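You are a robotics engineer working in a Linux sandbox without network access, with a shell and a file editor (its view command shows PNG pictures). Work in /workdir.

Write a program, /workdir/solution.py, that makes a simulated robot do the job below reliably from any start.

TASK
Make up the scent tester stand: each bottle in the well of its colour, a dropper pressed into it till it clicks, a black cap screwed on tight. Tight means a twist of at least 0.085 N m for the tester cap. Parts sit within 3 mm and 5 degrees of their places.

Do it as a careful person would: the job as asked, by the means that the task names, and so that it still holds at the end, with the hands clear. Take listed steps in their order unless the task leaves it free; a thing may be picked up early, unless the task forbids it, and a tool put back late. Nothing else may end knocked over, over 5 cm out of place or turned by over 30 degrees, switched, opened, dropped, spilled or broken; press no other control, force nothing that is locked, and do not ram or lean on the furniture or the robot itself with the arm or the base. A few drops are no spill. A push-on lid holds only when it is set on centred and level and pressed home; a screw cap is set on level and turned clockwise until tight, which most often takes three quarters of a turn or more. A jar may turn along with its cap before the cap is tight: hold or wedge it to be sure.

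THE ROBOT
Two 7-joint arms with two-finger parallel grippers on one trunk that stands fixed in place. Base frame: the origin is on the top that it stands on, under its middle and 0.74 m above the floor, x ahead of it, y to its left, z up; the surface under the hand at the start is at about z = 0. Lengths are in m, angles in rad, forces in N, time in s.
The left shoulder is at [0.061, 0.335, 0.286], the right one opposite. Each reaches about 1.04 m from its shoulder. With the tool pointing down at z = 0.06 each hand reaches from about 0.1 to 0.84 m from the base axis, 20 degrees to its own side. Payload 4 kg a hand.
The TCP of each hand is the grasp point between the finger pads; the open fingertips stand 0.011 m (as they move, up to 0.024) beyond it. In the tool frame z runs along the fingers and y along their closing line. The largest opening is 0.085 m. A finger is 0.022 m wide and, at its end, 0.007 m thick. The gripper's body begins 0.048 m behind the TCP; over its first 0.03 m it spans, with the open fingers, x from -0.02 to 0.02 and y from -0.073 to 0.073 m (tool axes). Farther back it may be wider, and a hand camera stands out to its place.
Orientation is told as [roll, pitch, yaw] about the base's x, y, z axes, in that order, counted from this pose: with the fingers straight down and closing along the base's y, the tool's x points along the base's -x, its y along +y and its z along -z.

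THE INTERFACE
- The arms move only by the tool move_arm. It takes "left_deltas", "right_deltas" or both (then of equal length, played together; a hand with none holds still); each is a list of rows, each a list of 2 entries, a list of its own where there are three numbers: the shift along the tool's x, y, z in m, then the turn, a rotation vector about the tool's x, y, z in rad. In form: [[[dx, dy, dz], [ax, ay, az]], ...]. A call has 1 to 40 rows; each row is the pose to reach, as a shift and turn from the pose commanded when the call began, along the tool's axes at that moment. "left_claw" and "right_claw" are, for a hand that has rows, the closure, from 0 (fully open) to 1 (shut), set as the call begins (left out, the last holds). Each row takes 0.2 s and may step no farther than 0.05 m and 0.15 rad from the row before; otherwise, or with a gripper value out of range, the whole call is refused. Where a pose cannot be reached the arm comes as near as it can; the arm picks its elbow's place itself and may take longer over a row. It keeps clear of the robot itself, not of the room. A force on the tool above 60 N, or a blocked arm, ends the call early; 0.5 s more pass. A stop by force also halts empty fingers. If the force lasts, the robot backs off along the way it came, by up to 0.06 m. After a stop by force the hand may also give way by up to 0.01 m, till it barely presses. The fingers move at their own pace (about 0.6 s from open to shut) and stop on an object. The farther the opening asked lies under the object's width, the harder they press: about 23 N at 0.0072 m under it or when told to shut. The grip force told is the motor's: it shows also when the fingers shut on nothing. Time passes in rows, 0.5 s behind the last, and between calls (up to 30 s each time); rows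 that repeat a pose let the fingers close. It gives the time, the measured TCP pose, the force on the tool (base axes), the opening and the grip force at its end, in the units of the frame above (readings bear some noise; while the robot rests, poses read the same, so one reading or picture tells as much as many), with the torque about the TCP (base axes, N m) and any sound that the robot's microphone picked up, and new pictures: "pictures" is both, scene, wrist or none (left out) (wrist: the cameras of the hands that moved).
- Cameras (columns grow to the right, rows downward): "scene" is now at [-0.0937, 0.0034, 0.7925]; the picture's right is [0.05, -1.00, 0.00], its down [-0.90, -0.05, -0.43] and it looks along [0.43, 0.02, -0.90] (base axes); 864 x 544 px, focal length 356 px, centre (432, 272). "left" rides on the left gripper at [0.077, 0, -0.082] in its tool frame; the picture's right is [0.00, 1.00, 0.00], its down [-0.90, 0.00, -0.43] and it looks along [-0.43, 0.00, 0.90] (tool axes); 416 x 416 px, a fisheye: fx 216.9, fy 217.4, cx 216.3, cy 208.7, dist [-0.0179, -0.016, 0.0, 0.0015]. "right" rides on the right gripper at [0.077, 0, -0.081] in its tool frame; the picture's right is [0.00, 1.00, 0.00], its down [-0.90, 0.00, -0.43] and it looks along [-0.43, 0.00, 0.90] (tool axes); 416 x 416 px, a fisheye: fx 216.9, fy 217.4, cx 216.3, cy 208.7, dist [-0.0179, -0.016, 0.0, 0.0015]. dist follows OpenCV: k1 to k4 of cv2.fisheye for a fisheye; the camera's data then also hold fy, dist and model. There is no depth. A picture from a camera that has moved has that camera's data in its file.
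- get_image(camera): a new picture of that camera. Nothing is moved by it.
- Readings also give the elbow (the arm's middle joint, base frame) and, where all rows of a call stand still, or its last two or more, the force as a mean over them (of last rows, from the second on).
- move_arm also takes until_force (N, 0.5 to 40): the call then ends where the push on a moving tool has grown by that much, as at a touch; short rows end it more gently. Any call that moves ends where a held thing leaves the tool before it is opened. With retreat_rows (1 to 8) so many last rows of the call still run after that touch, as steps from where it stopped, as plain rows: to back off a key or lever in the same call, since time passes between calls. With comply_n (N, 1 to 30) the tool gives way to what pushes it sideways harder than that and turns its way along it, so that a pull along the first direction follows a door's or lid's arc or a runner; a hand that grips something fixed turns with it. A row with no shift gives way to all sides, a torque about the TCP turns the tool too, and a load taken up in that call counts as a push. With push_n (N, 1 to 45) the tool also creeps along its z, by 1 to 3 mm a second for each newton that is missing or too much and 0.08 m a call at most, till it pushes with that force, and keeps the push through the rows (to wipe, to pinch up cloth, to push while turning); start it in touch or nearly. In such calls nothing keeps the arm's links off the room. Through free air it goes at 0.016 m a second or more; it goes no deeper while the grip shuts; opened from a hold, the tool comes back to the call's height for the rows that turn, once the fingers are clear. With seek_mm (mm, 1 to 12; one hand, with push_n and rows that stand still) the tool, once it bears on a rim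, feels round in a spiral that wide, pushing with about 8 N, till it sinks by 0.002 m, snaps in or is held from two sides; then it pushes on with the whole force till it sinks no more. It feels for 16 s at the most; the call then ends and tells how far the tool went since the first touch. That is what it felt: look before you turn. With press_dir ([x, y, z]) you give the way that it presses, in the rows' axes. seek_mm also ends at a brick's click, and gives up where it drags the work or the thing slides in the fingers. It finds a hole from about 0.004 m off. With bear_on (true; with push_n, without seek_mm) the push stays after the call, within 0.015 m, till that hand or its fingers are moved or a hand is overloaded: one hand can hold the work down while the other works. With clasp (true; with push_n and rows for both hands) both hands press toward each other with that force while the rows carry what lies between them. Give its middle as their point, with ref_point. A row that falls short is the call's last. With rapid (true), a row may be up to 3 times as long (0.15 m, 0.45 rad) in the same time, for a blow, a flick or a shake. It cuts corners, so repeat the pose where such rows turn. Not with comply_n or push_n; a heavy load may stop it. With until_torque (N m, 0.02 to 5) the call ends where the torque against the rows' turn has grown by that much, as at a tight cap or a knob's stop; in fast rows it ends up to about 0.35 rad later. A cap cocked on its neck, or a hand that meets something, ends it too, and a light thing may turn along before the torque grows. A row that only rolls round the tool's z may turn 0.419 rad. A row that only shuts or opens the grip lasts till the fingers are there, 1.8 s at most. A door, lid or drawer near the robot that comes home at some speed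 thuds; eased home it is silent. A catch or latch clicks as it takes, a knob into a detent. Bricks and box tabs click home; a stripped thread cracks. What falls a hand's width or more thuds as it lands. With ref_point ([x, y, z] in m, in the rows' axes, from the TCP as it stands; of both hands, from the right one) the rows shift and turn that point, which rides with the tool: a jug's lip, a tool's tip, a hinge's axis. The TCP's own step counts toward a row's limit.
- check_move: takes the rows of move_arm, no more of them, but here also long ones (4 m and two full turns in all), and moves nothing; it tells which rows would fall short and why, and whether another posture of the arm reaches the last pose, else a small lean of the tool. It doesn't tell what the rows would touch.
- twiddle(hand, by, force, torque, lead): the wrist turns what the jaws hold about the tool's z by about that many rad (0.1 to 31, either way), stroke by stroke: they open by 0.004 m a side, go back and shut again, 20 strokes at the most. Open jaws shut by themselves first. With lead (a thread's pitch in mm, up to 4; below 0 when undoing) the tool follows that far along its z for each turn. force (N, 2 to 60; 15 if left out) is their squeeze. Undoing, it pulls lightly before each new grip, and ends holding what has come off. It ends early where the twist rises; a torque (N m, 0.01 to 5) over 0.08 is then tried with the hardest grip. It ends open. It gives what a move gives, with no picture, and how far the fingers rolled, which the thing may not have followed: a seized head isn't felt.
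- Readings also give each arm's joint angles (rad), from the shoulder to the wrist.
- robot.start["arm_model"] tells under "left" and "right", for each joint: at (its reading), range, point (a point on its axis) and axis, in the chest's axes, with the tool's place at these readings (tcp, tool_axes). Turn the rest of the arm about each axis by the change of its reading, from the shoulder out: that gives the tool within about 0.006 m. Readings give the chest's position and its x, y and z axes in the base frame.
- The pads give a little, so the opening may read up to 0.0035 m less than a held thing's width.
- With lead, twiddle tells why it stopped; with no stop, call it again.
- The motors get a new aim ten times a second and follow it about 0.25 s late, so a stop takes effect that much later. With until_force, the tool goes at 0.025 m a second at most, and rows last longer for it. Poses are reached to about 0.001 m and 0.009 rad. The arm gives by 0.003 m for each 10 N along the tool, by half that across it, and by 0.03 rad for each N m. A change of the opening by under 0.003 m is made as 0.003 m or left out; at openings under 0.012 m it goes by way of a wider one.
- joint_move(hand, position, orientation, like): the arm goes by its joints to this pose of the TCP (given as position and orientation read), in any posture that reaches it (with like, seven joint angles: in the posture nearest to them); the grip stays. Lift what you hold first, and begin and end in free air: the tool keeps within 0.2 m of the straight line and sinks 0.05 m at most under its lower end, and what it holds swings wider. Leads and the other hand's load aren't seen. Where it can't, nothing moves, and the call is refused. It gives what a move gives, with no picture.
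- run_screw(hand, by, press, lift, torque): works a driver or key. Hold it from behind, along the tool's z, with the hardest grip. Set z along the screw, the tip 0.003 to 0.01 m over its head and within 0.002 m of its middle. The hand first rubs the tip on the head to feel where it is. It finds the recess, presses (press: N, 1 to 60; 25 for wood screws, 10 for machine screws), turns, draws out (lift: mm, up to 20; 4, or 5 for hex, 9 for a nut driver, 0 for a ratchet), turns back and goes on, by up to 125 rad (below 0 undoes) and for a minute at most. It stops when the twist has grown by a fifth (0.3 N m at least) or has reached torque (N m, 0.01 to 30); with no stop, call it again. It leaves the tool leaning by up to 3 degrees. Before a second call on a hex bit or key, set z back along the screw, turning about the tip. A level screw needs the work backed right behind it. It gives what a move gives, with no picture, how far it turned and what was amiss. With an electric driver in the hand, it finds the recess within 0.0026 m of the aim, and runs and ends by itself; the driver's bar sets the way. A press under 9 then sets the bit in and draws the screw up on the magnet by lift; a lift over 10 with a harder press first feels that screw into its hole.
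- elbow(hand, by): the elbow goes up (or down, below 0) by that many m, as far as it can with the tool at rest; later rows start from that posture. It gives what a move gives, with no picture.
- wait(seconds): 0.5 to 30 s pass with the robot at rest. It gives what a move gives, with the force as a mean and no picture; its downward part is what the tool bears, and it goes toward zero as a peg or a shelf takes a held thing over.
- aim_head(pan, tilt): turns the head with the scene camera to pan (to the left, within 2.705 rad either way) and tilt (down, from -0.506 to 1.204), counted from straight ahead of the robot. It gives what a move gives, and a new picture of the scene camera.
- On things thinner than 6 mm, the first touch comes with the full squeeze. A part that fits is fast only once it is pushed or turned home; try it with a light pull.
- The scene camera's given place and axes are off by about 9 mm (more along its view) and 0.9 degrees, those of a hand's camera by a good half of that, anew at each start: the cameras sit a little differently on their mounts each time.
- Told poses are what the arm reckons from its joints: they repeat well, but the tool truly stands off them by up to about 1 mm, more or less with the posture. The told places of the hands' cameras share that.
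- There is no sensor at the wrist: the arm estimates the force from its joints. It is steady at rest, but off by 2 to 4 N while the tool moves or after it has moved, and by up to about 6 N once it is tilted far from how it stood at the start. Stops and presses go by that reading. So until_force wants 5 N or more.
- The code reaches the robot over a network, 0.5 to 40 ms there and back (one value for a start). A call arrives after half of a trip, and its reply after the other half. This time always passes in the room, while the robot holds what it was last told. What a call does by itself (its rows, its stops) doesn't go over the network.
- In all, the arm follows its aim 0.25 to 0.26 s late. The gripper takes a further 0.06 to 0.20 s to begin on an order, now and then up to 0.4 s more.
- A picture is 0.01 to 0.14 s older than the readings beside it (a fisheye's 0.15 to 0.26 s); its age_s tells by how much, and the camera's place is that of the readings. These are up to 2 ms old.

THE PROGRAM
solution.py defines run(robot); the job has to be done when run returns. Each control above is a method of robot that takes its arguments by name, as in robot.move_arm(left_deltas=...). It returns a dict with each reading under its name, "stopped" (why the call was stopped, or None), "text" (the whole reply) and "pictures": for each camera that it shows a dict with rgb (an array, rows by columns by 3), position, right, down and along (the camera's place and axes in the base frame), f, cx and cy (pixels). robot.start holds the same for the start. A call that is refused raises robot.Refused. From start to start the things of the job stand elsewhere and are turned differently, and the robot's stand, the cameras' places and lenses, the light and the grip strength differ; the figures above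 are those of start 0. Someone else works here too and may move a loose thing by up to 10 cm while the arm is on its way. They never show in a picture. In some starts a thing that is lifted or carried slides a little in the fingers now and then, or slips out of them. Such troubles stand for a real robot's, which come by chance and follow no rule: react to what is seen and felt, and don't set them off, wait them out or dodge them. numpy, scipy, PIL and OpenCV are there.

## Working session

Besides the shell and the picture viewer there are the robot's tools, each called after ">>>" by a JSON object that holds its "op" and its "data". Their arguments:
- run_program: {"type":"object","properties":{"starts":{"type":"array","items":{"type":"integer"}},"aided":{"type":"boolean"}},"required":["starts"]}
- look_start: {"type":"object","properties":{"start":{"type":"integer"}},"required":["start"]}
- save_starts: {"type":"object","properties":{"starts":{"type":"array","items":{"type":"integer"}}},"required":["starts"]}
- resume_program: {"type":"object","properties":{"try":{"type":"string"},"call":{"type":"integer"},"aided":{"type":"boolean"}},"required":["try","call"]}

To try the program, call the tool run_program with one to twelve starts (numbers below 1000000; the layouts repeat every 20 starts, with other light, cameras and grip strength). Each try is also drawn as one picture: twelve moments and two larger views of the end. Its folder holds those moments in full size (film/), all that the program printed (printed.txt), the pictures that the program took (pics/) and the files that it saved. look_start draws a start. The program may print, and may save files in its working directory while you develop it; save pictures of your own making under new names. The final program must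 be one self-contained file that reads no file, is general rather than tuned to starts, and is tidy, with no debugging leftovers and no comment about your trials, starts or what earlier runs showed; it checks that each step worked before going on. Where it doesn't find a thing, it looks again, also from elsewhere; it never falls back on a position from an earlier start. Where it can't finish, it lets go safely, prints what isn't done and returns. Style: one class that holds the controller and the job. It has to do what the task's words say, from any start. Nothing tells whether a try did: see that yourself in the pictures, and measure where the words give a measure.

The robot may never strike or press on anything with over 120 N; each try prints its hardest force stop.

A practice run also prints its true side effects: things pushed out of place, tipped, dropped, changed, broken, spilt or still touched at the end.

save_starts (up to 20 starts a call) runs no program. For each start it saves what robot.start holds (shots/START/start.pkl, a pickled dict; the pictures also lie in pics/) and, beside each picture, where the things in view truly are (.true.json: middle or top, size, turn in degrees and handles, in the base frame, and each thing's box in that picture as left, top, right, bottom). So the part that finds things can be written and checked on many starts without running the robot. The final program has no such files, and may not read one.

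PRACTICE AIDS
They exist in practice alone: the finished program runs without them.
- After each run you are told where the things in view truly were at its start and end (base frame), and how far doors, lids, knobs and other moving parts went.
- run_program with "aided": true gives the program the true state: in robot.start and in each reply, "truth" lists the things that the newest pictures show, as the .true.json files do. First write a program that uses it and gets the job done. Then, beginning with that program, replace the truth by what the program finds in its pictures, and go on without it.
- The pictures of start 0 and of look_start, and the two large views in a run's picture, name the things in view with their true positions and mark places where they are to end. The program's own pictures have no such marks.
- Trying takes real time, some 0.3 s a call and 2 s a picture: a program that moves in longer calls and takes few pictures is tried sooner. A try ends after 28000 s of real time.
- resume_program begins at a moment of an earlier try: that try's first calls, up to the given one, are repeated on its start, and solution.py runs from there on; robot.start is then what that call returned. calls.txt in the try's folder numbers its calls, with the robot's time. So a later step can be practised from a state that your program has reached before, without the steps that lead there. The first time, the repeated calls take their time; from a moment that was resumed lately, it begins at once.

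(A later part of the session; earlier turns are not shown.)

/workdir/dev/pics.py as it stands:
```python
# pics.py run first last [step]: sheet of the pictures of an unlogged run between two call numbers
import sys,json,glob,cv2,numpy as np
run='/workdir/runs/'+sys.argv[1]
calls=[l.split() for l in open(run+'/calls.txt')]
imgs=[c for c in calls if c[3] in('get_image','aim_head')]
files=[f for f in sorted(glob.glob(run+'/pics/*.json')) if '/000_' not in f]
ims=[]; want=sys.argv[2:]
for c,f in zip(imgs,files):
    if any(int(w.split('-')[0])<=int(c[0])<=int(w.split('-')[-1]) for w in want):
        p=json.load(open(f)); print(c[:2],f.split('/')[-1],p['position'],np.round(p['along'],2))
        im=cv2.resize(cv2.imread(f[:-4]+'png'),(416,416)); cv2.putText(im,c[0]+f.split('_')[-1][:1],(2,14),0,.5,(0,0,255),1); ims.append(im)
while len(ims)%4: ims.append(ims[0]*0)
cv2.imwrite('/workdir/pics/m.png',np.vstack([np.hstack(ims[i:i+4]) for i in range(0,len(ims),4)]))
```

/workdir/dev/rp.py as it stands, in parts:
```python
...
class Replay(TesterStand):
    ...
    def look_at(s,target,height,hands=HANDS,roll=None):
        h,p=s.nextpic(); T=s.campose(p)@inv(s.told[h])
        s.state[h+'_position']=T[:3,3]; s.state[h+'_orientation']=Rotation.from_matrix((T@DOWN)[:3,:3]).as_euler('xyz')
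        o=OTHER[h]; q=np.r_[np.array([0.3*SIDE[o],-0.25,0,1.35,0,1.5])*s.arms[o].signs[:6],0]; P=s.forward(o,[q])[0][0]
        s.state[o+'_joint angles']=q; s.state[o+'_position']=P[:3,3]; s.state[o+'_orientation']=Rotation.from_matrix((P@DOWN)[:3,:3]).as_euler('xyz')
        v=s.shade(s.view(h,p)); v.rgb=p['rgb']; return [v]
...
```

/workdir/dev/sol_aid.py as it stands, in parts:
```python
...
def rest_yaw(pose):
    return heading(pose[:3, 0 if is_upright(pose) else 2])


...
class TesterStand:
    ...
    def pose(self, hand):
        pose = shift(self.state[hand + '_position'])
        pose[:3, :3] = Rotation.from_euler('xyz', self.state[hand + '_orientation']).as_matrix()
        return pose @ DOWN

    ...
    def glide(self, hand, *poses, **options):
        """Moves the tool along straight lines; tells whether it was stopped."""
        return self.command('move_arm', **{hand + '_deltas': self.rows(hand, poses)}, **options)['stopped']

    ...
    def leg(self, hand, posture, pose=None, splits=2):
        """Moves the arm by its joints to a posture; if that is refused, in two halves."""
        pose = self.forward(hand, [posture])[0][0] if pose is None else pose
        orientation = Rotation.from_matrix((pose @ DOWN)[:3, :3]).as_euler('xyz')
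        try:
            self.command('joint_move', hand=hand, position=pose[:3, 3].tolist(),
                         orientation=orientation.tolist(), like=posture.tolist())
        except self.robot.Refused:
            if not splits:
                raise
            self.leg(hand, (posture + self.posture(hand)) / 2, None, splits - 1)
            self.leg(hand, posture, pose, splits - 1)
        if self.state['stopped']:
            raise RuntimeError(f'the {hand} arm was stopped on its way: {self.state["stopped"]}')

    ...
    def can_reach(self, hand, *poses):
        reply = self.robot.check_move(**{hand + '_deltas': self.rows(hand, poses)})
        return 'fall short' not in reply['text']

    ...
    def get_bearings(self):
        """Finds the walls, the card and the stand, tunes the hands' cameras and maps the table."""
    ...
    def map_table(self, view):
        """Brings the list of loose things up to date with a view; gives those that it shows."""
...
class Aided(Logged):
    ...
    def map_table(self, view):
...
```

>>> {"op": "run_program", "data": {"starts": [3010,3011,3001,3000,3016,3018,3019,3012]}}

```text
start 3010: the program ran to its end; ended at 1331 s after 757 calls; force stops 0; side effects: none; picture: runs/025_start3010/film.png
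truly, at the start (base frame, m): tester stand middle [0.303, 0.067, 0.015], turned 45.0 degrees; jasmine tester middle [0.113, 0.047, 0.037], turned 132.0 degrees; orange tester middle [0.478, 0.316, 0.037], turned -135.0 degrees; apple tester middle [0.282, 0.314, 0.037], turned -144.0 degrees; peony tester middle [0.244, 0.402, 0.037], turned 102.0 degrees; sandalwood tester middle [0.342, 0.462, 0.037], turned 52.0 degrees; dropper insert middle [0.421, -0.293, 0.007], turned 64.0 degrees; tester cap middle [0.352, -0.112, 0.013], turned -57.0 degrees; dropper insert middle [0.114, -0.116, 0.007], turned -3.0 degrees; tester cap middle [0.504, -0.263, 0.013], turned -6.0 degrees; dropper insert middle [0.443, -0.341, 0.007], turned -137.0 degrees; tester cap middle [0.492, -0.206, 0.013], turned -11.0 degrees; dropper insert middle [0.178, -0.239, 0.007], turned -112.0 degrees; tester cap middle [0.364, -0.256, 0.013], turned 178.0 degrees; dropper insert middle [0.279, -0.362, 0.007], turned -99.0 degrees; tester cap middle [0.047, -0.122, 0.013], turned 47.0 degrees
truly, at the end (base frame, m): tester stand middle [0.303, 0.067, 0.015], turned 45.0 degrees; jasmine tester middle [0.22, -0.008, 0.049], turned 135.0 degrees; orange tester middle [0.259, 0.031, 0.049], turned 45.0 degrees; apple tester middle [0.299, 0.071, 0.049], turned 136.0 degrees; peony tester middle [0.339, 0.11, 0.049], turned 44.0 degrees; sandalwood tester middle [0.379, 0.149, 0.049], turned 45.0 degrees; tester cap middle [0.259, 0.031, 0.09], turned 60.0 degrees; dropper insert middle [0.22, -0.008, 0.091], turned 180.0 degrees; tester cap middle [0.339, 0.11, 0.09], turned 115.0 degrees; tester cap middle [0.22, -0.008, 0.09], turned 91.0 degrees; tester cap middle [0.379, 0.149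, 0.09], turned 14.0 degrees; tester cap middle [0.299, 0.071, 0.09], turned 1.0 degrees

start 3011: the program ran to its end; ended at 1247 s after 704 calls; force stops 0; side effects: none; picture: runs/025_start3011/film.png
truly, at the start (base frame, m): tester stand middle [0.295, 0.133, 0.015], turned -173.0 degrees; jasmine tester middle [0.371, 0.424, 0.037], turned -120.0 degrees; orange tester middle [0.274, 0.291, 0.037], turned -69.0 degrees; apple tester middle [0.339, 0.278, 0.037], turned 14.0 degrees; peony tester middle [0.537, 0.348, 0.037], turned 169.0 degrees; sandalwood tester middle [0.146, 0.486, 0.037], turned -179.0 degrees; dropper insert middle [0.192, -0.181, 0.007], turned -40.0 degrees; tester cap middle [0.246, 0.034, 0.013], turned -159.0 degrees; dropper insert middle [0.338, -0.384, 0.007], turned -73.0 degrees; tester cap middle [0.458, -0.003, 0.013], turned 177.0 degrees; dropper insert middle [0.412, -0.237, 0.007], turned -98.0 degrees; tester cap middle [0.203, -0.223, 0.013], turned 94.0 degrees; dropper insert middle [0.312, 0.017, 0.007], turned -7.0 degrees; tester cap middle [0.429, -0.073, 0.013], turned 133.0 degrees; dropper insert middle [0.221, -0.082, 0.007], turned 79.0 degrees; tester cap middle [0.499, -0.094, 0.013], turned 3.0 degrees
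truly, at the end (base frame, m): tester stand middle [0.295, 0.133, 0.015], turned -173.0 degrees; jasmine tester middle [0.407, 0.141, 0.049], turned 98.0 degrees; orange tester middle [0.351, 0.135, 0.049], turned -83.0 degrees; apple tester middle [0.296, 0.128, 0.049], turned 6.0 degrees; peony tester middle [0.24, 0.122, 0.049], turned 97.0 degrees; sandalwood tester middle [0.184, 0.116, 0.049], turned 97.0 degrees; tester cap middle [0.184, 0.116, 0.09], turned 36.0 degrees; tester cap middle [0.296, 0.128, 0.09], turned 46.0 degrees; tester cap middle [0.351, 0.135, 0.09], turned 38.0 degrees; tester cap middle [0.407, 0.141, 0.09], turned 7.0 degrees; tester cap middle [0.24, 0.122, 0.09], turned 38.0 degrees

start 3001: the program ran to its end; ended at 1403 s after 784 calls; force stops 0; side effects: none; picture: runs/025_start3001/film.png
truly, at the start (base frame, m): tester stand middle [0.305, 0.031, 0.015], turned -64.0 degrees; jasmine tester middle [0.532, 0.36, 0.037], turned 3.0 degrees; orange tester middle [0.453, -0.02, 0.037], turned 59.0 degrees; apple tester middle [0.07, 0.23, 0.037], turned -173.0 degrees; peony tester middle [0.454, 0.051, 0.037], turned 25.0 degrees; sandalwood tester middle [0.201, 0.351, 0.037], turned -134.0 degrees; dropper insert middle [0.23, -0.284, 0.007], turned 107.0 degrees; tester cap middle [0.489, -0.192, 0.013], turned 59.0 degrees; dropper insert middle [0.466, -0.118, 0.007], turned -100.0 degrees; tester cap middle [0.152, -0.324, 0.013], turned 154.0 degrees; dropper insert middle [0.514, -0.37, 0.007], turned -88.0 degrees; tester cap middle [0.394, -0.16, 0.013], turned 111.0 degrees; dropper insert middle [0.513, -0.427, 0.007], turned -45.0 degrees; tester cap middle [0.265, -0.206,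 0.013], turned -91.0 degrees; dropper insert middle [0.384, -0.224, 0.007], turned -20.0 degrees; tester cap middle [0.342, -0.372, 0.013], turned 107.0 degrees
truly, at the end (base frame, m): tester stand middle [0.305, 0.031, 0.015], turned -64.0 degrees; jasmine tester middle [0.259, 0.133, 0.049], turned -154.0 degrees; orange tester middle [0.284, 0.084, 0.049], turned 26.0 degrees; apple tester middle [0.309, 0.033, 0.049], turned 26.0 degrees; peony tester middle [0.334, -0.017, 0.049], turned 27.0 degrees; sandalwood tester middle [0.358, -0.067, 0.049], turned -154.0 degrees; tester cap middle [0.309, 0.033, 0.09], turned 27.0 degrees; tester cap middle [0.259, 0.133, 0.09], turned 163.0 degrees; tester cap middle [0.358, -0.067, 0.09], turned -4.0 degrees; tester cap middle [0.334, -0.017, 0.09], turned 28.0 degrees; dropper insert middle [0.259, 0.133, 0.091], turned 71.0 degrees; tester cap middle [0.284, 0.084, 0.09], turned 86.0 degrees
Setback at 1074 s: the grip on the cap is 0.0 mm wide

start 3000: the program ran to its end; ended at 1270 s after 706 calls; force stops 0; side effects: none; picture: runs/025_start3000/film.png
truly, at the start (base frame, m): tester stand middle [0.199, 0.154, 0.015], turned 72.0 degrees; jasmine tester middle [0.344, 0.215, 0.037], turned 87.0 degrees; orange tester middle [0.385, 0.534, 0.037], turned -83.0 degrees; apple tester middle [0.351, 0.302, 0.037], turned 179.0 degrees; peony tester middle [0.231, 0.422, 0.037], turned 94.0 degrees; sandalwood tester middle [0.363, 0.152, 0.037], turned 107.0 degrees; dropper insert middle [0.197, -0.182, 0.007], turned -173.0 degrees; tester cap middle [0.369, -0.206, 0.013], turned 95.0 degrees; dropper insert middle [0.449, 0.041, 0.008], turned 9.0 degrees; tester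 cap middle [0.222, -0.044, 0.013], turned 119.0 degrees; dropper insert middle [0.415, -0.206, 0.008], turned -78.0 degrees; tester cap middle [0.434, 0.182, 0.013], turned 57.0 degrees; dropper insert middle [0.507, -0.242, 0.007], turned -85.0 degrees; tester cap middle [0.288, -0.346, 0.013], turned -150.0 degrees; dropper insert middle [0.271, -0.197, 0.008], turned 128.0 degrees; tester cap middle [0.565, -0.131, 0.013], turned 80.0 degrees
truly, at the end (base frame, m): tester stand middle [0.199, 0.154, 0.015], turned 72.0 degrees; jasmine tester middle [0.159, 0.049, 0.049], turned 73.0 degrees; orange tester middle [0.176, 0.102, 0.049], turned 73.0 degrees; apple tester middle [0.194, 0.156, 0.049], turned 162.0 degrees; peony tester middle [0.211, 0.209, 0.049], turned 73.0 degrees; sandalwood tester middle [0.229, 0.262, 0.049], turned -108.0 degrees; tester cap middle [0.229, 0.262, 0.09], turned 42.0 degrees; tester cap middle [0.194, 0.156, 0.09], turned 43.0 degrees; tester cap middle [0.211, 0.209, 0.09], turned 44.0 degrees; dropper insert middle [0.159, 0.049, 0.091], turned 177.0 degrees; tester cap middle [0.159, 0.049, 0.09], turned 55.0 degrees; tester cap middle [0.176, 0.102, 0.09], turned 34.0 degrees

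start 3016: the program ran to its end; ended at 1454 s after 804 calls; force stops 0; side effects: none; picture: runs/025_start3016/film.png
truly, at the start (base frame, m): tester stand middle [0.289, 0.234, 0.015], turned -179.0 degrees; jasmine tester middle [0.426, 0.373, 0.037], turned 164.0 degrees; orange tester middle [0.368, 0.374, 0.037], turned -54.0 degrees; apple tester middle [0.479, 0.378, 0.037], turned -7.0 degrees; peony tester middle [0.201, 0.459, 0.037], turned -49.0 degrees; sandalwood tester middle [0.218, 0.361, 0.037], turned 19.0 degrees; dropper insert middle [0.421, -0.087, 0.007], turned 175.0 degrees; tester cap middle [0.338, 0.079, 0.013], turned -92.0 degrees; dropper insert middle [0.505, -0.034, 0.007], turned 108.0 degrees; tester cap middle [0.358, -0.3, 0.013], turned 92.0 degrees; dropper insert middle [0.236, -0.108, 0.007], turned -56.0 degrees; tester cap middle [0.411, -0.033, 0.013], turned -126.0 degrees; dropper insert middle [0.254, -0.413, 0.008], turned 70.0 degrees; tester cap middle [0.18, -0.282, 0.013], turned 59.0 degrees; dropper insert middle [0.447, 0.017, 0.008], turned 8.0 degrees; tester cap middle [0.286, -0.018, 0.013], turned -47.0 degrees
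truly, at the end (base frame, m): tester stand middle [0.29, 0.234, 0.015], turned -179.0 degrees; jasmine tester middle [0.402, 0.23, 0.049], turned 2.0 degrees; orange tester middle [0.345, 0.23, 0.049], turned -90.0 degrees; apple tester middle [0.289, 0.229, 0.049], turned 0.0 degrees; peony tester middle [0.233, 0.229, 0.049], turned -90.0 degrees; sandalwood tester middle [0.178, 0.228, 0.049], turned 90.0 degrees; tester cap middle [0.178, 0.228, 0.09], turned 121.0 degrees; tester cap middle [0.345, 0.23, 0.09], turned 31.0 degrees; tester cap middle [0.233, 0.229, 0.09], turned 31.0 degrees; tester cap middle [0.289, 0.229, 0.09], turned 43.0 degrees; tester cap middle [0.402, 0.23, 0.09], turned 121.0 degrees
Setback at 1231 s: no hand got over a cap

start 3018: the program ran to its end; ended at 1284 s after 716 calls; force stops 0; side effects: none; picture: runs/025_start3018/film.png
truly, at the start (base frame, m): tester stand middle [0.326, 0.018, 0.015], turned -87.0 degrees; jasmine tester middle [0.499, -0.048, 0.037], turned 82.0 degrees; orange tester middle [0.192, -0.002, 0.037], turned -165.0 degrees; apple tester middle [0.334, 0.248, 0.037], turned 24.0 degrees; peony tester middle [0.455, 0.187, 0.037], turned -29.0 degrees; sandalwood tester middle [0.181, 0.223, 0.037], turned 94.0 degrees; dropper insert middle [0.2, -0.133, 0.007], turned 159.0 degrees; tester cap middle [0.216, -0.336, 0.013], turned -125.0 degrees; dropper insert middle [0.211, -0.18, 0.007], turned 84.0 degrees; tester cap middle [0.103, -0.046, 0.013], turned 59.0 degrees; dropper insert middle [0.486, -0.135, 0.007], turned 42.0 degrees; tester cap middle [0.598, -0.405, 0.013], turned -2.0 degrees; dropper insert middle [0.362, -0.324, 0.007], turned -54.0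 degrees; tester cap middle [0.136, -0.286, 0.013], turned 3.0 degrees; dropper insert middle [0.422, 0.003, 0.008], turned -95.0 degrees; tester cap middle [0.413, -0.144, 0.013], turned 165.0 degrees
truly, at the end (base frame, m): tester stand middle [0.327, 0.017, 0.015], turned -87.0 degrees; jasmine tester middle [0.326, 0.129, 0.049], turned -177.0 degrees; orange tester middle [0.329, 0.073, 0.049], turned -87.0 degrees; apple tester middle [0.332, 0.018, 0.049], turned 3.0 degrees; peony tester middle [0.334, -0.038, 0.049], turned 4.0 degrees; sandalwood tester middle [0.337, -0.095, 0.049], turned -178.0 degrees; tester cap middle [0.337, -0.095, 0.09], turned 0.0 degrees; tester cap middle [0.329, 0.073, 0.09], turned 43.0 degrees; tester cap middle [0.332, 0.018, 0.09], turned 92.0 degrees; tester cap middle [0.334, -0.038, 0.09], turned 2.0 degrees; tester cap middle [0.326, 0.129, 0.09], turned 93.0 degrees

start 3019: the program ran to its end; ended at 1288 s after 716 calls; force stops 0; side effects: none; picture: runs/025_start3019/film.png
truly, at the start (base frame, m): tester stand middle [0.258, -0.045, 0.015], turned 176.0 degrees; jasmine tester middle [0.249, 0.481, 0.037], turned 29.0 degrees; orange tester middle [0.391, 0.112, 0.037], turned 176.0 degrees; apple tester middle [0.21, 0.065, 0.037], turned 139.0 degrees; peony tester middle [0.238, 0.229, 0.037], turned 127.0 degrees; sandalwood tester middle [0.282, 0.112, 0.037], turned -173.0 degrees; dropper insert middle [0.464, -0.26, 0.007], turned 37.0 degrees; tester cap middle [0.192, 0.132, 0.013], turned -139.0 degrees; dropper insert middle [0.369, -0.334, 0.007], turned -96.0 degrees; tester cap middle [0.201, -0.293, 0.013], turned -75.0 degrees; dropper insert middle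 [0.302, -0.265, 0.007], turned -45.0 degrees; tester cap middle [0.28, 0.059, 0.013], turned -100.0 degrees; dropper insert middle [0.377, -0.226, 0.007], turned -92.0 degrees; tester cap middle [0.428, -0.204, 0.013], turned 55.0 degrees; dropper insert middle [0.137, 0.079, 0.007], turned 155.0 degrees; tester cap middle [0.038, -0.194, 0.013], turned 88.0 degrees
truly, at the end (base frame, m): tester stand middle [0.258, -0.045, 0.015], turned 176.0 degrees; jasmine tester middle [0.37, -0.059, 0.049], turned -3.0 degrees; orange tester middle [0.314, -0.054, 0.049], turned 86.0 degrees; apple tester middle [0.258, -0.051, 0.049], turned 86.0 degrees; peony tester middle [0.202, -0.046, 0.049], turned 88.0 degrees; sandalwood tester middle [0.146, -0.042, 0.049], turned 178.0 degrees; tester cap middle [0.258, -0.051, 0.09], turned 85.0 degrees; tester cap middle [0.202, -0.046, 0.09], turned 27.0 degrees; tester cap middle [0.314, -0.054, 0.09], turned 85.0 degrees; dropper insert middle [0.146, -0.042, 0.091], turned -135.0 degrees; tester cap middle [0.37, -0.059, 0.09], turned -4.0 degrees; tester cap middle [0.146, -0.042, 0.09], turned 27.0 degrees

start 3012: the program ran to its end; ended at 1254 s after 701 calls; force stops 0; side effects: none; picture: runs/025_start3012/film.png
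truly, at the start (base frame, m): tester stand middle [0.468, 0.244, 0.015], turned -99.0 degrees; jasmine tester middle [0.251, 0.161, 0.037], turned -44.0 degrees; orange tester middle [0.348, 0.364, 0.037], turned 142.0 degrees; apple tester middle [0.285, 0.464, 0.037], turned -28.0 degrees; peony tester middle [0.248, 0.243, 0.037], turned 84.0 degrees; sandalwood tester middle [0.415, 0.465, 0.037], turned -166.0 degrees; dropper insert middle [0.312, -0.386, 0.007], turned -128.0 degrees; tester cap middle [0.536, -0.201, 0.013], turned 164.0 degrees; dropper insert middle [0.311, 0.017, 0.007], turned -151.0 degrees; tester cap middle [0.276, -0.092, 0.013], turned -87.0 degrees; dropper insert middle [0.49, -0.391, 0.007], turned -89.0 degrees; tester cap middle [0.069, -0.103, 0.013], turned 147.0 degrees; dropper insert middle [0.346, 0.063, 0.007], turned -90.0 degrees; tester cap middle [0.236, -0.003, 0.013], turned 140.0 degrees; dropper insert middle [0.514, -0.053, 0.007], turned -89.0 degrees; tester cap middle [0.163, -0.286, 0.013], turned 2.0 degrees
truly, at the end (base frame, m): tester stand middle [0.468, 0.244, 0.015], turned -99.0 degrees; jasmine tester middle [0.49, 0.354, 0.049], turned 83.0 degrees; orange tester middle [0.482, 0.299, 0.049], turned 82.0 degrees; apple tester middle [0.473, 0.244, 0.049], turned -8.0 degrees; peony tester middle [0.465, 0.188, 0.049], turned 82.0 degrees; sandalwood tester middle [0.456, 0.133, 0.049], turned 81.0 degrees; tester cap middle [0.482, 0.299, 0.09], turned 141.0 degrees; tester cap middle [0.49, 0.354, 0.09], turned 145.0 degrees; tester cap middle [0.456, 0.133, 0.09], turned 21.0 degrees; tester cap middle [0.473, 0.244, 0.09], turned 111.0 degrees; tester cap middle [0.465, 0.188, 0.09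], turned 21.0 degrees
```

```bash
cd /workdir; show(){ awk -v a=$2 -v b=$3 '$2>a && $2<b && $4!="wait" {printf "%s:%d:%s ", $1,$2,$4}' runs/$1/calls.txt | sed 's/get_image/IMG/g; s/joint_move/J/g; s/move_arm/M/g; s/check_move/C/g; s/twiddle/T/g' | fold -w 220; echo; }; show 025_start3001 1045 1110; show 025_start3016 1130 1290; n=$(awk '$2>1055 {print $1; exit}' runs/025_start3001/calls.txt); python3 dev/pics.py 025_start3001 $n-$((n+22))
```

```text
614:1054:T 615:1056:M 616:1056:M 617:1060:J 618:1061:M 620:1062:IMG 621:1063:C 622:1065:M 624:1066:IMG 625:1069:C 626:1070:M 627:1072:M 628:1073:M 629:1074:M 630:1076:M 631:1080:J 632:1083:J 633:1085:M 635:1086:IMG 636:1
091:J 637:1096:J 638:1097:M 640:1098:IMG 641:1103:J 642:1107:J 643:1109:M 
660:1136:T 661:1139:M 662:1151:T 663:1152:M 664:1153:M 665:1157:J 666:1162:J 668:1163:IMG 669:1164:C 670:1165:M 672:1166:IMG 673:1168:M 674:1173:J 675:1179:J 676:1180:M 678:1181:IMG 679:1185:J 680:1190:J 682:1191:IMG 683
:1196:J 684:1199:J 685:1200:M 687:1201:IMG 688:1205:J 689:1210:J 691:1211:IMG 692:1216:J 693:1219:J 695:1220:IMG 696:1224:J 697:1228:J 698:1229:M 700:1230:IMG 701:1236:J 702:1239:J 704:1240:IMG 705:1244:J 706:1249:J 708:
1250:IMG 709:1255:J 710:1258:J 712:1259:IMG 713:1263:J 714:1268:J 716:1269:IMG 717:1275:J 718:1279:J 719:1284:J 721:1285:IMG 722:1285:C 723:1287:M 725:1288:IMG 726:1288:C 727:1289:M 
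['620', '1062.8'] 673_right.json [0.2558, -0.3761, 0.1887] [-0.83  0.41 -0.38]
['624', '1066.3'] 677_right.json [0.2565, -0.3753, 0.0711] [-0.83  0.41 -0.39]
['635', '1086.1'] 688_right.json [0.2085, -0.3227, 0.2617] [ 0.37  0.21 -0.9 ]
```

View /workdir/pics/m.png

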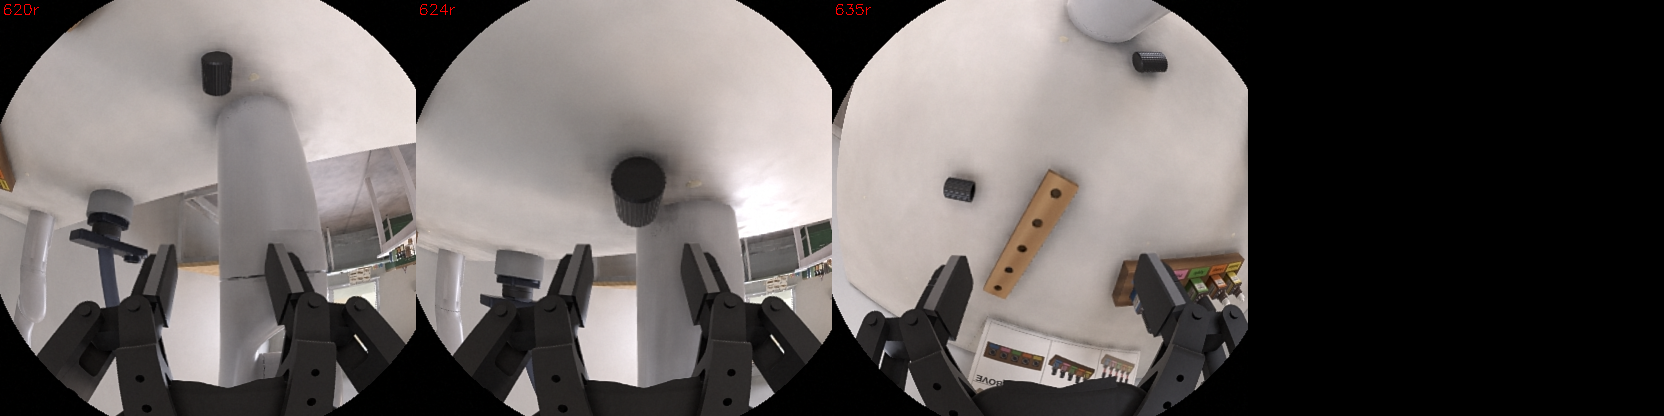

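>>> {"op": "save_starts", "data": {"starts": [3001,3016]}}

```text
shots/3001: start.pkl, pics/000_scene.true.json, pics/000_right.true.json, pics/000_left.true.json
shots/3016: start.pkl, pics/000_scene.true.json, pics/000_right.true.json, pics/000_left.true.json
```

```bash
cd /workdir/dev; export OMP_NUM_THREADS=1; python3 pics.py 025_start3016 668-725 | cut -c1-90; cat > t_rp5.py <<'EOF'
import sys,os; 
from rp import *
run=sys.argv[1]; k=int(run.split('start')[1]); j=Replay(run,k); j.get_bearings()
def caps(): return [(t.pose[:2,3].round(3).tolist(),round(np.degrees(rest_yaw(t.pose))),round(t.pose[2,3],3),round(norm(t.clues),1),round(t.distance,2)) for t in j.things if t.kind=='cap' and norm(t.pose[:2,3]-eval(sys.argv[2]))<0.1]
print('bearings',caps()); j.things=[t for t in j.things if t.kind=='cap']
for name in sys.argv[3:]:
    j.files=[f'/workdir/runs/{run}/pics/{name}.json']; j.level=[3]*5
    h=name.split('_')[1]; j.state[h+'_grip_width']=0.043
    v=j.look_at(0,0)[0]; j.map_table(v); print(name,caps())
EOF
python3 t_rp5.py 025_start3001 '(0.152,-0.324)' 673_right 677_right 688_right | sed 's/np.float64//g'
```

```text
['668', '1163.8'] 725_left.json [0.1638, -0.3447, 0.2601] [ 0.06  0.46 -0.88]
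['672', '1166.6'] 729_left.json [0.164, -0.3442, 0.1419] [ 0.08  0.46 -0.88]
['678', '1181.3'] 735_right.json [0.0941, -0.1731, 0.2615] [ 0.37  0.22 -0.9 ]
['682', '1191.2'] 739_left.json [0.2327, -0.4333, 0.2598] [-0.37  0.28 -0.88]
['687', '1201.8'] 744_right.json [0.1709, -0.3658, 0.2916] [-0.14  0.24 -0.96]
['691', '1211.0'] 748_left.json [0.2187, -0.4107, 0.2596] [-0.37  0.28 -0.88]
['695', '1220.5'] 753_right.json [0.1715, -0.3667, 0.2915] [-0.14  0.24 -0.96]
['700', '1230.8'] 758_left.json [0.219, -0.4113, 0.2594] [-0.37  0.28 -0.88]
['704', '1240.7'] 762_right.json [0.1719, -0.3655, 0.2915] [-0.14  0.24 -0.96]
['708', '1250.1'] 766_left.json [0.218, -0.4107, 0.2607] [-0.37  0.28 -0.89]
['712', '1259.8'] 770_right.json [0.1709, -0.3663, 0.2917] [-0.14  0.24 -0.96]
['716', '1269.1'] 774_left.json [0.2186, -0.411, 0.26] [-0.37  0.29 -0.88]
['721', '1285.3'] 780_right.json [0.231, -0.464, 0.1893] [-0.48  0.79 -0.39]
['725', '1288.2'] 784_right.json [0.2294, -0.4655, 0.0704] [-0.47  0.79 -0.38]
bearings [([0.152, -0.324], -26, (0.013), (0.7), (0.32))]
673_right [([0.152, -0.324], -26, (0.013), (2.2), (0.2))]
677_right [([0.151, -0.324], -27, (0.013), (3.8), (0.12))]
688_right [([0.093, -0.256], -46, (0.013), (0.8), (0.27))]
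```

View /workdir/pics/m.png

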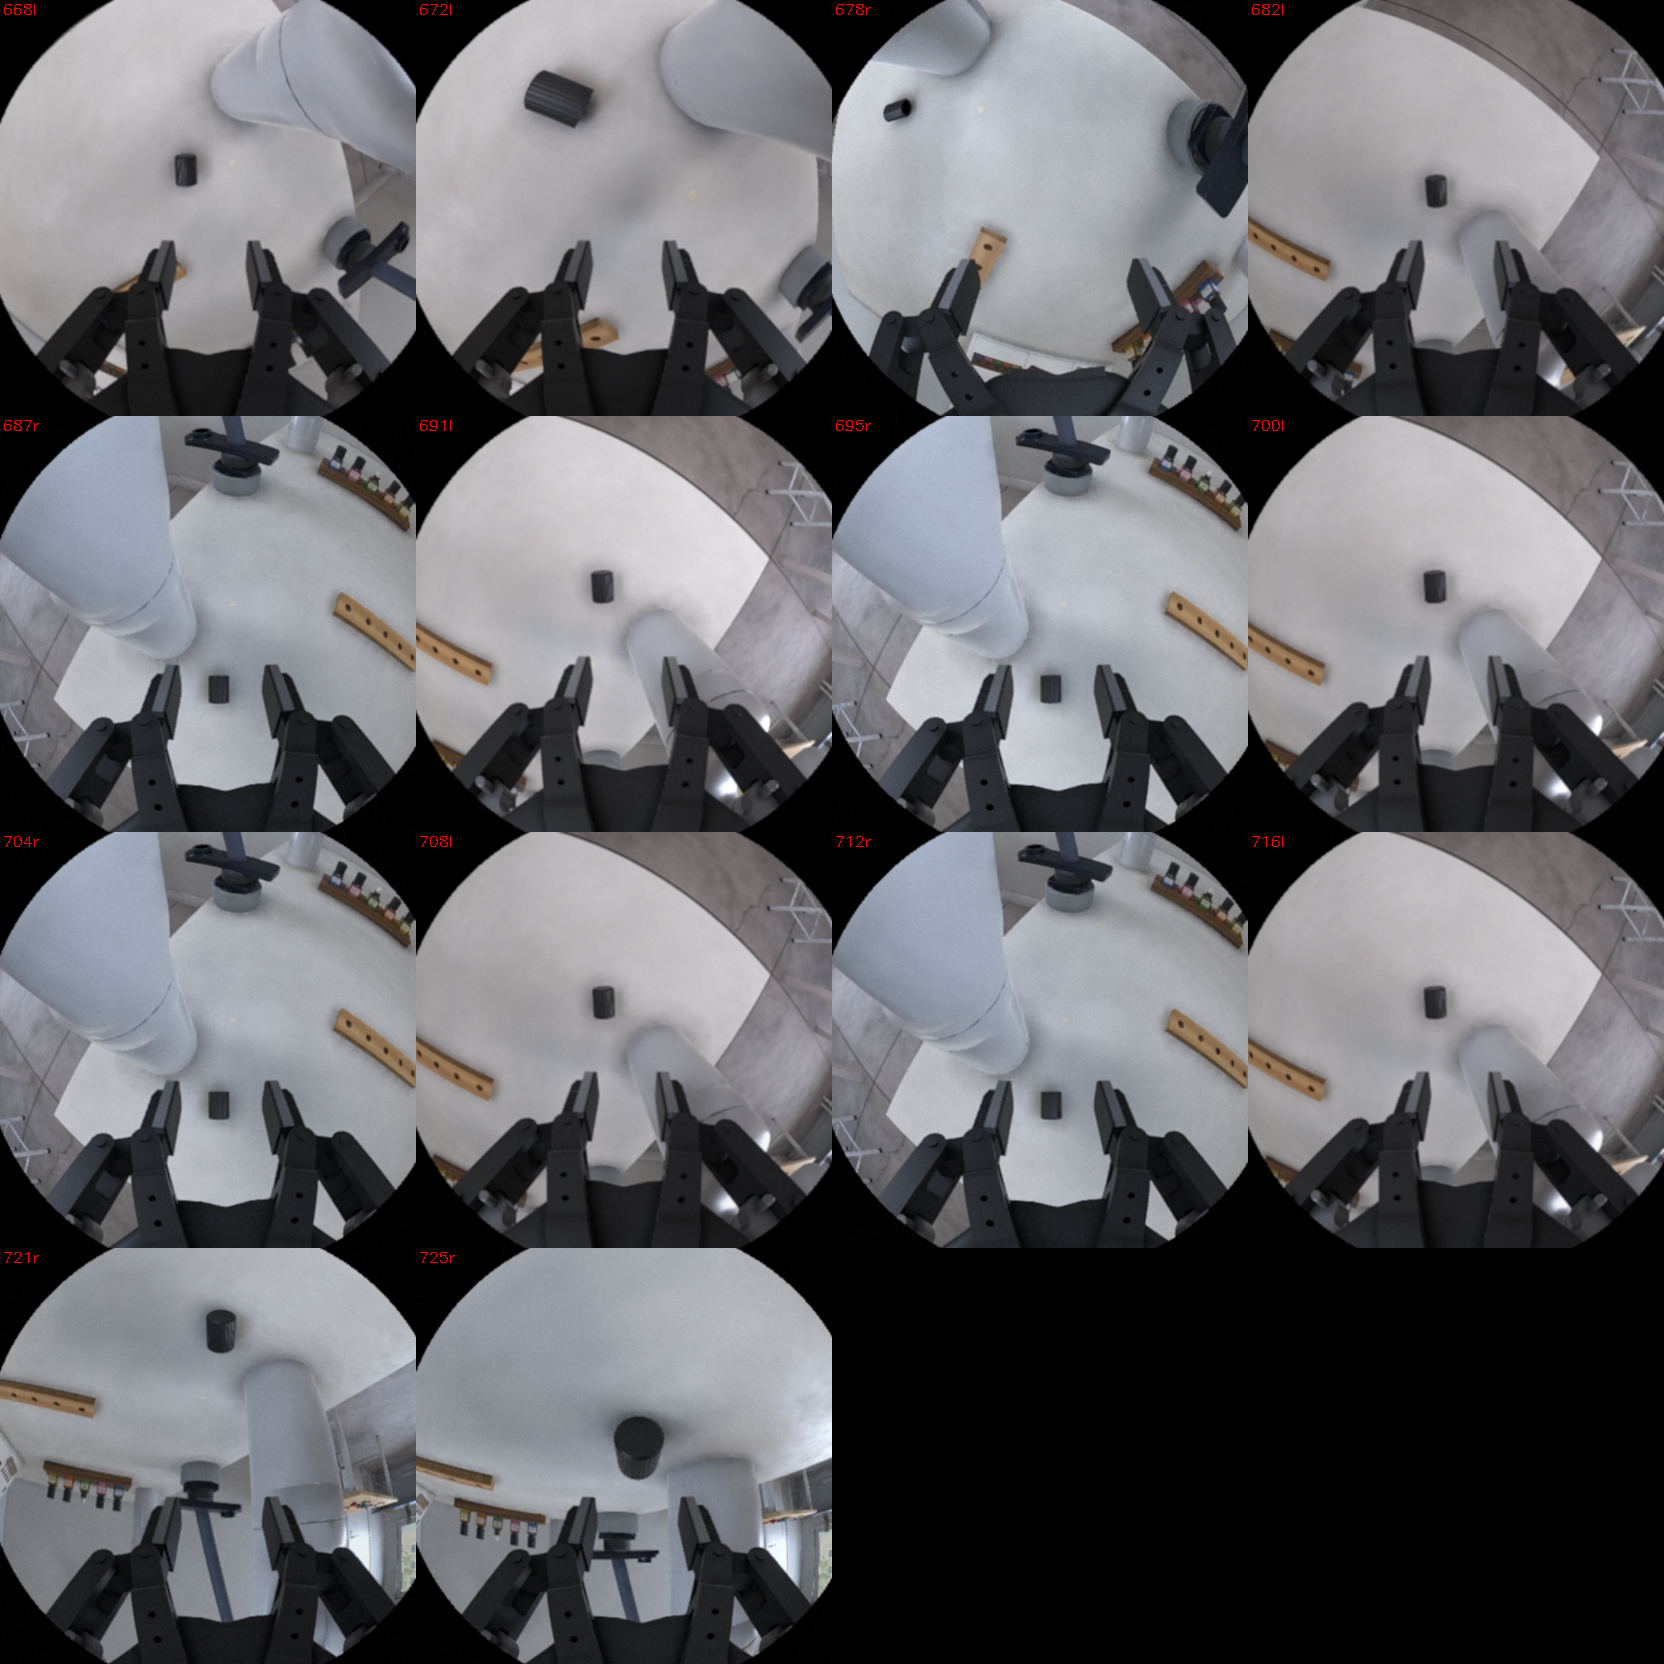

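```bash
cd /workdir && cmp solution.py final_v3.py && echo same && wc -l solution.py && ls
```

```text
same
1781 solution.py
__pycache__
dev
final_v1.py
final_v2.py
final_v3.py
pics
runs
shots
solution.py
src
src_bak1
src_bak2
src_bak3
src_bak4
src_bak5
src_bak6
src_bak7
start0
```

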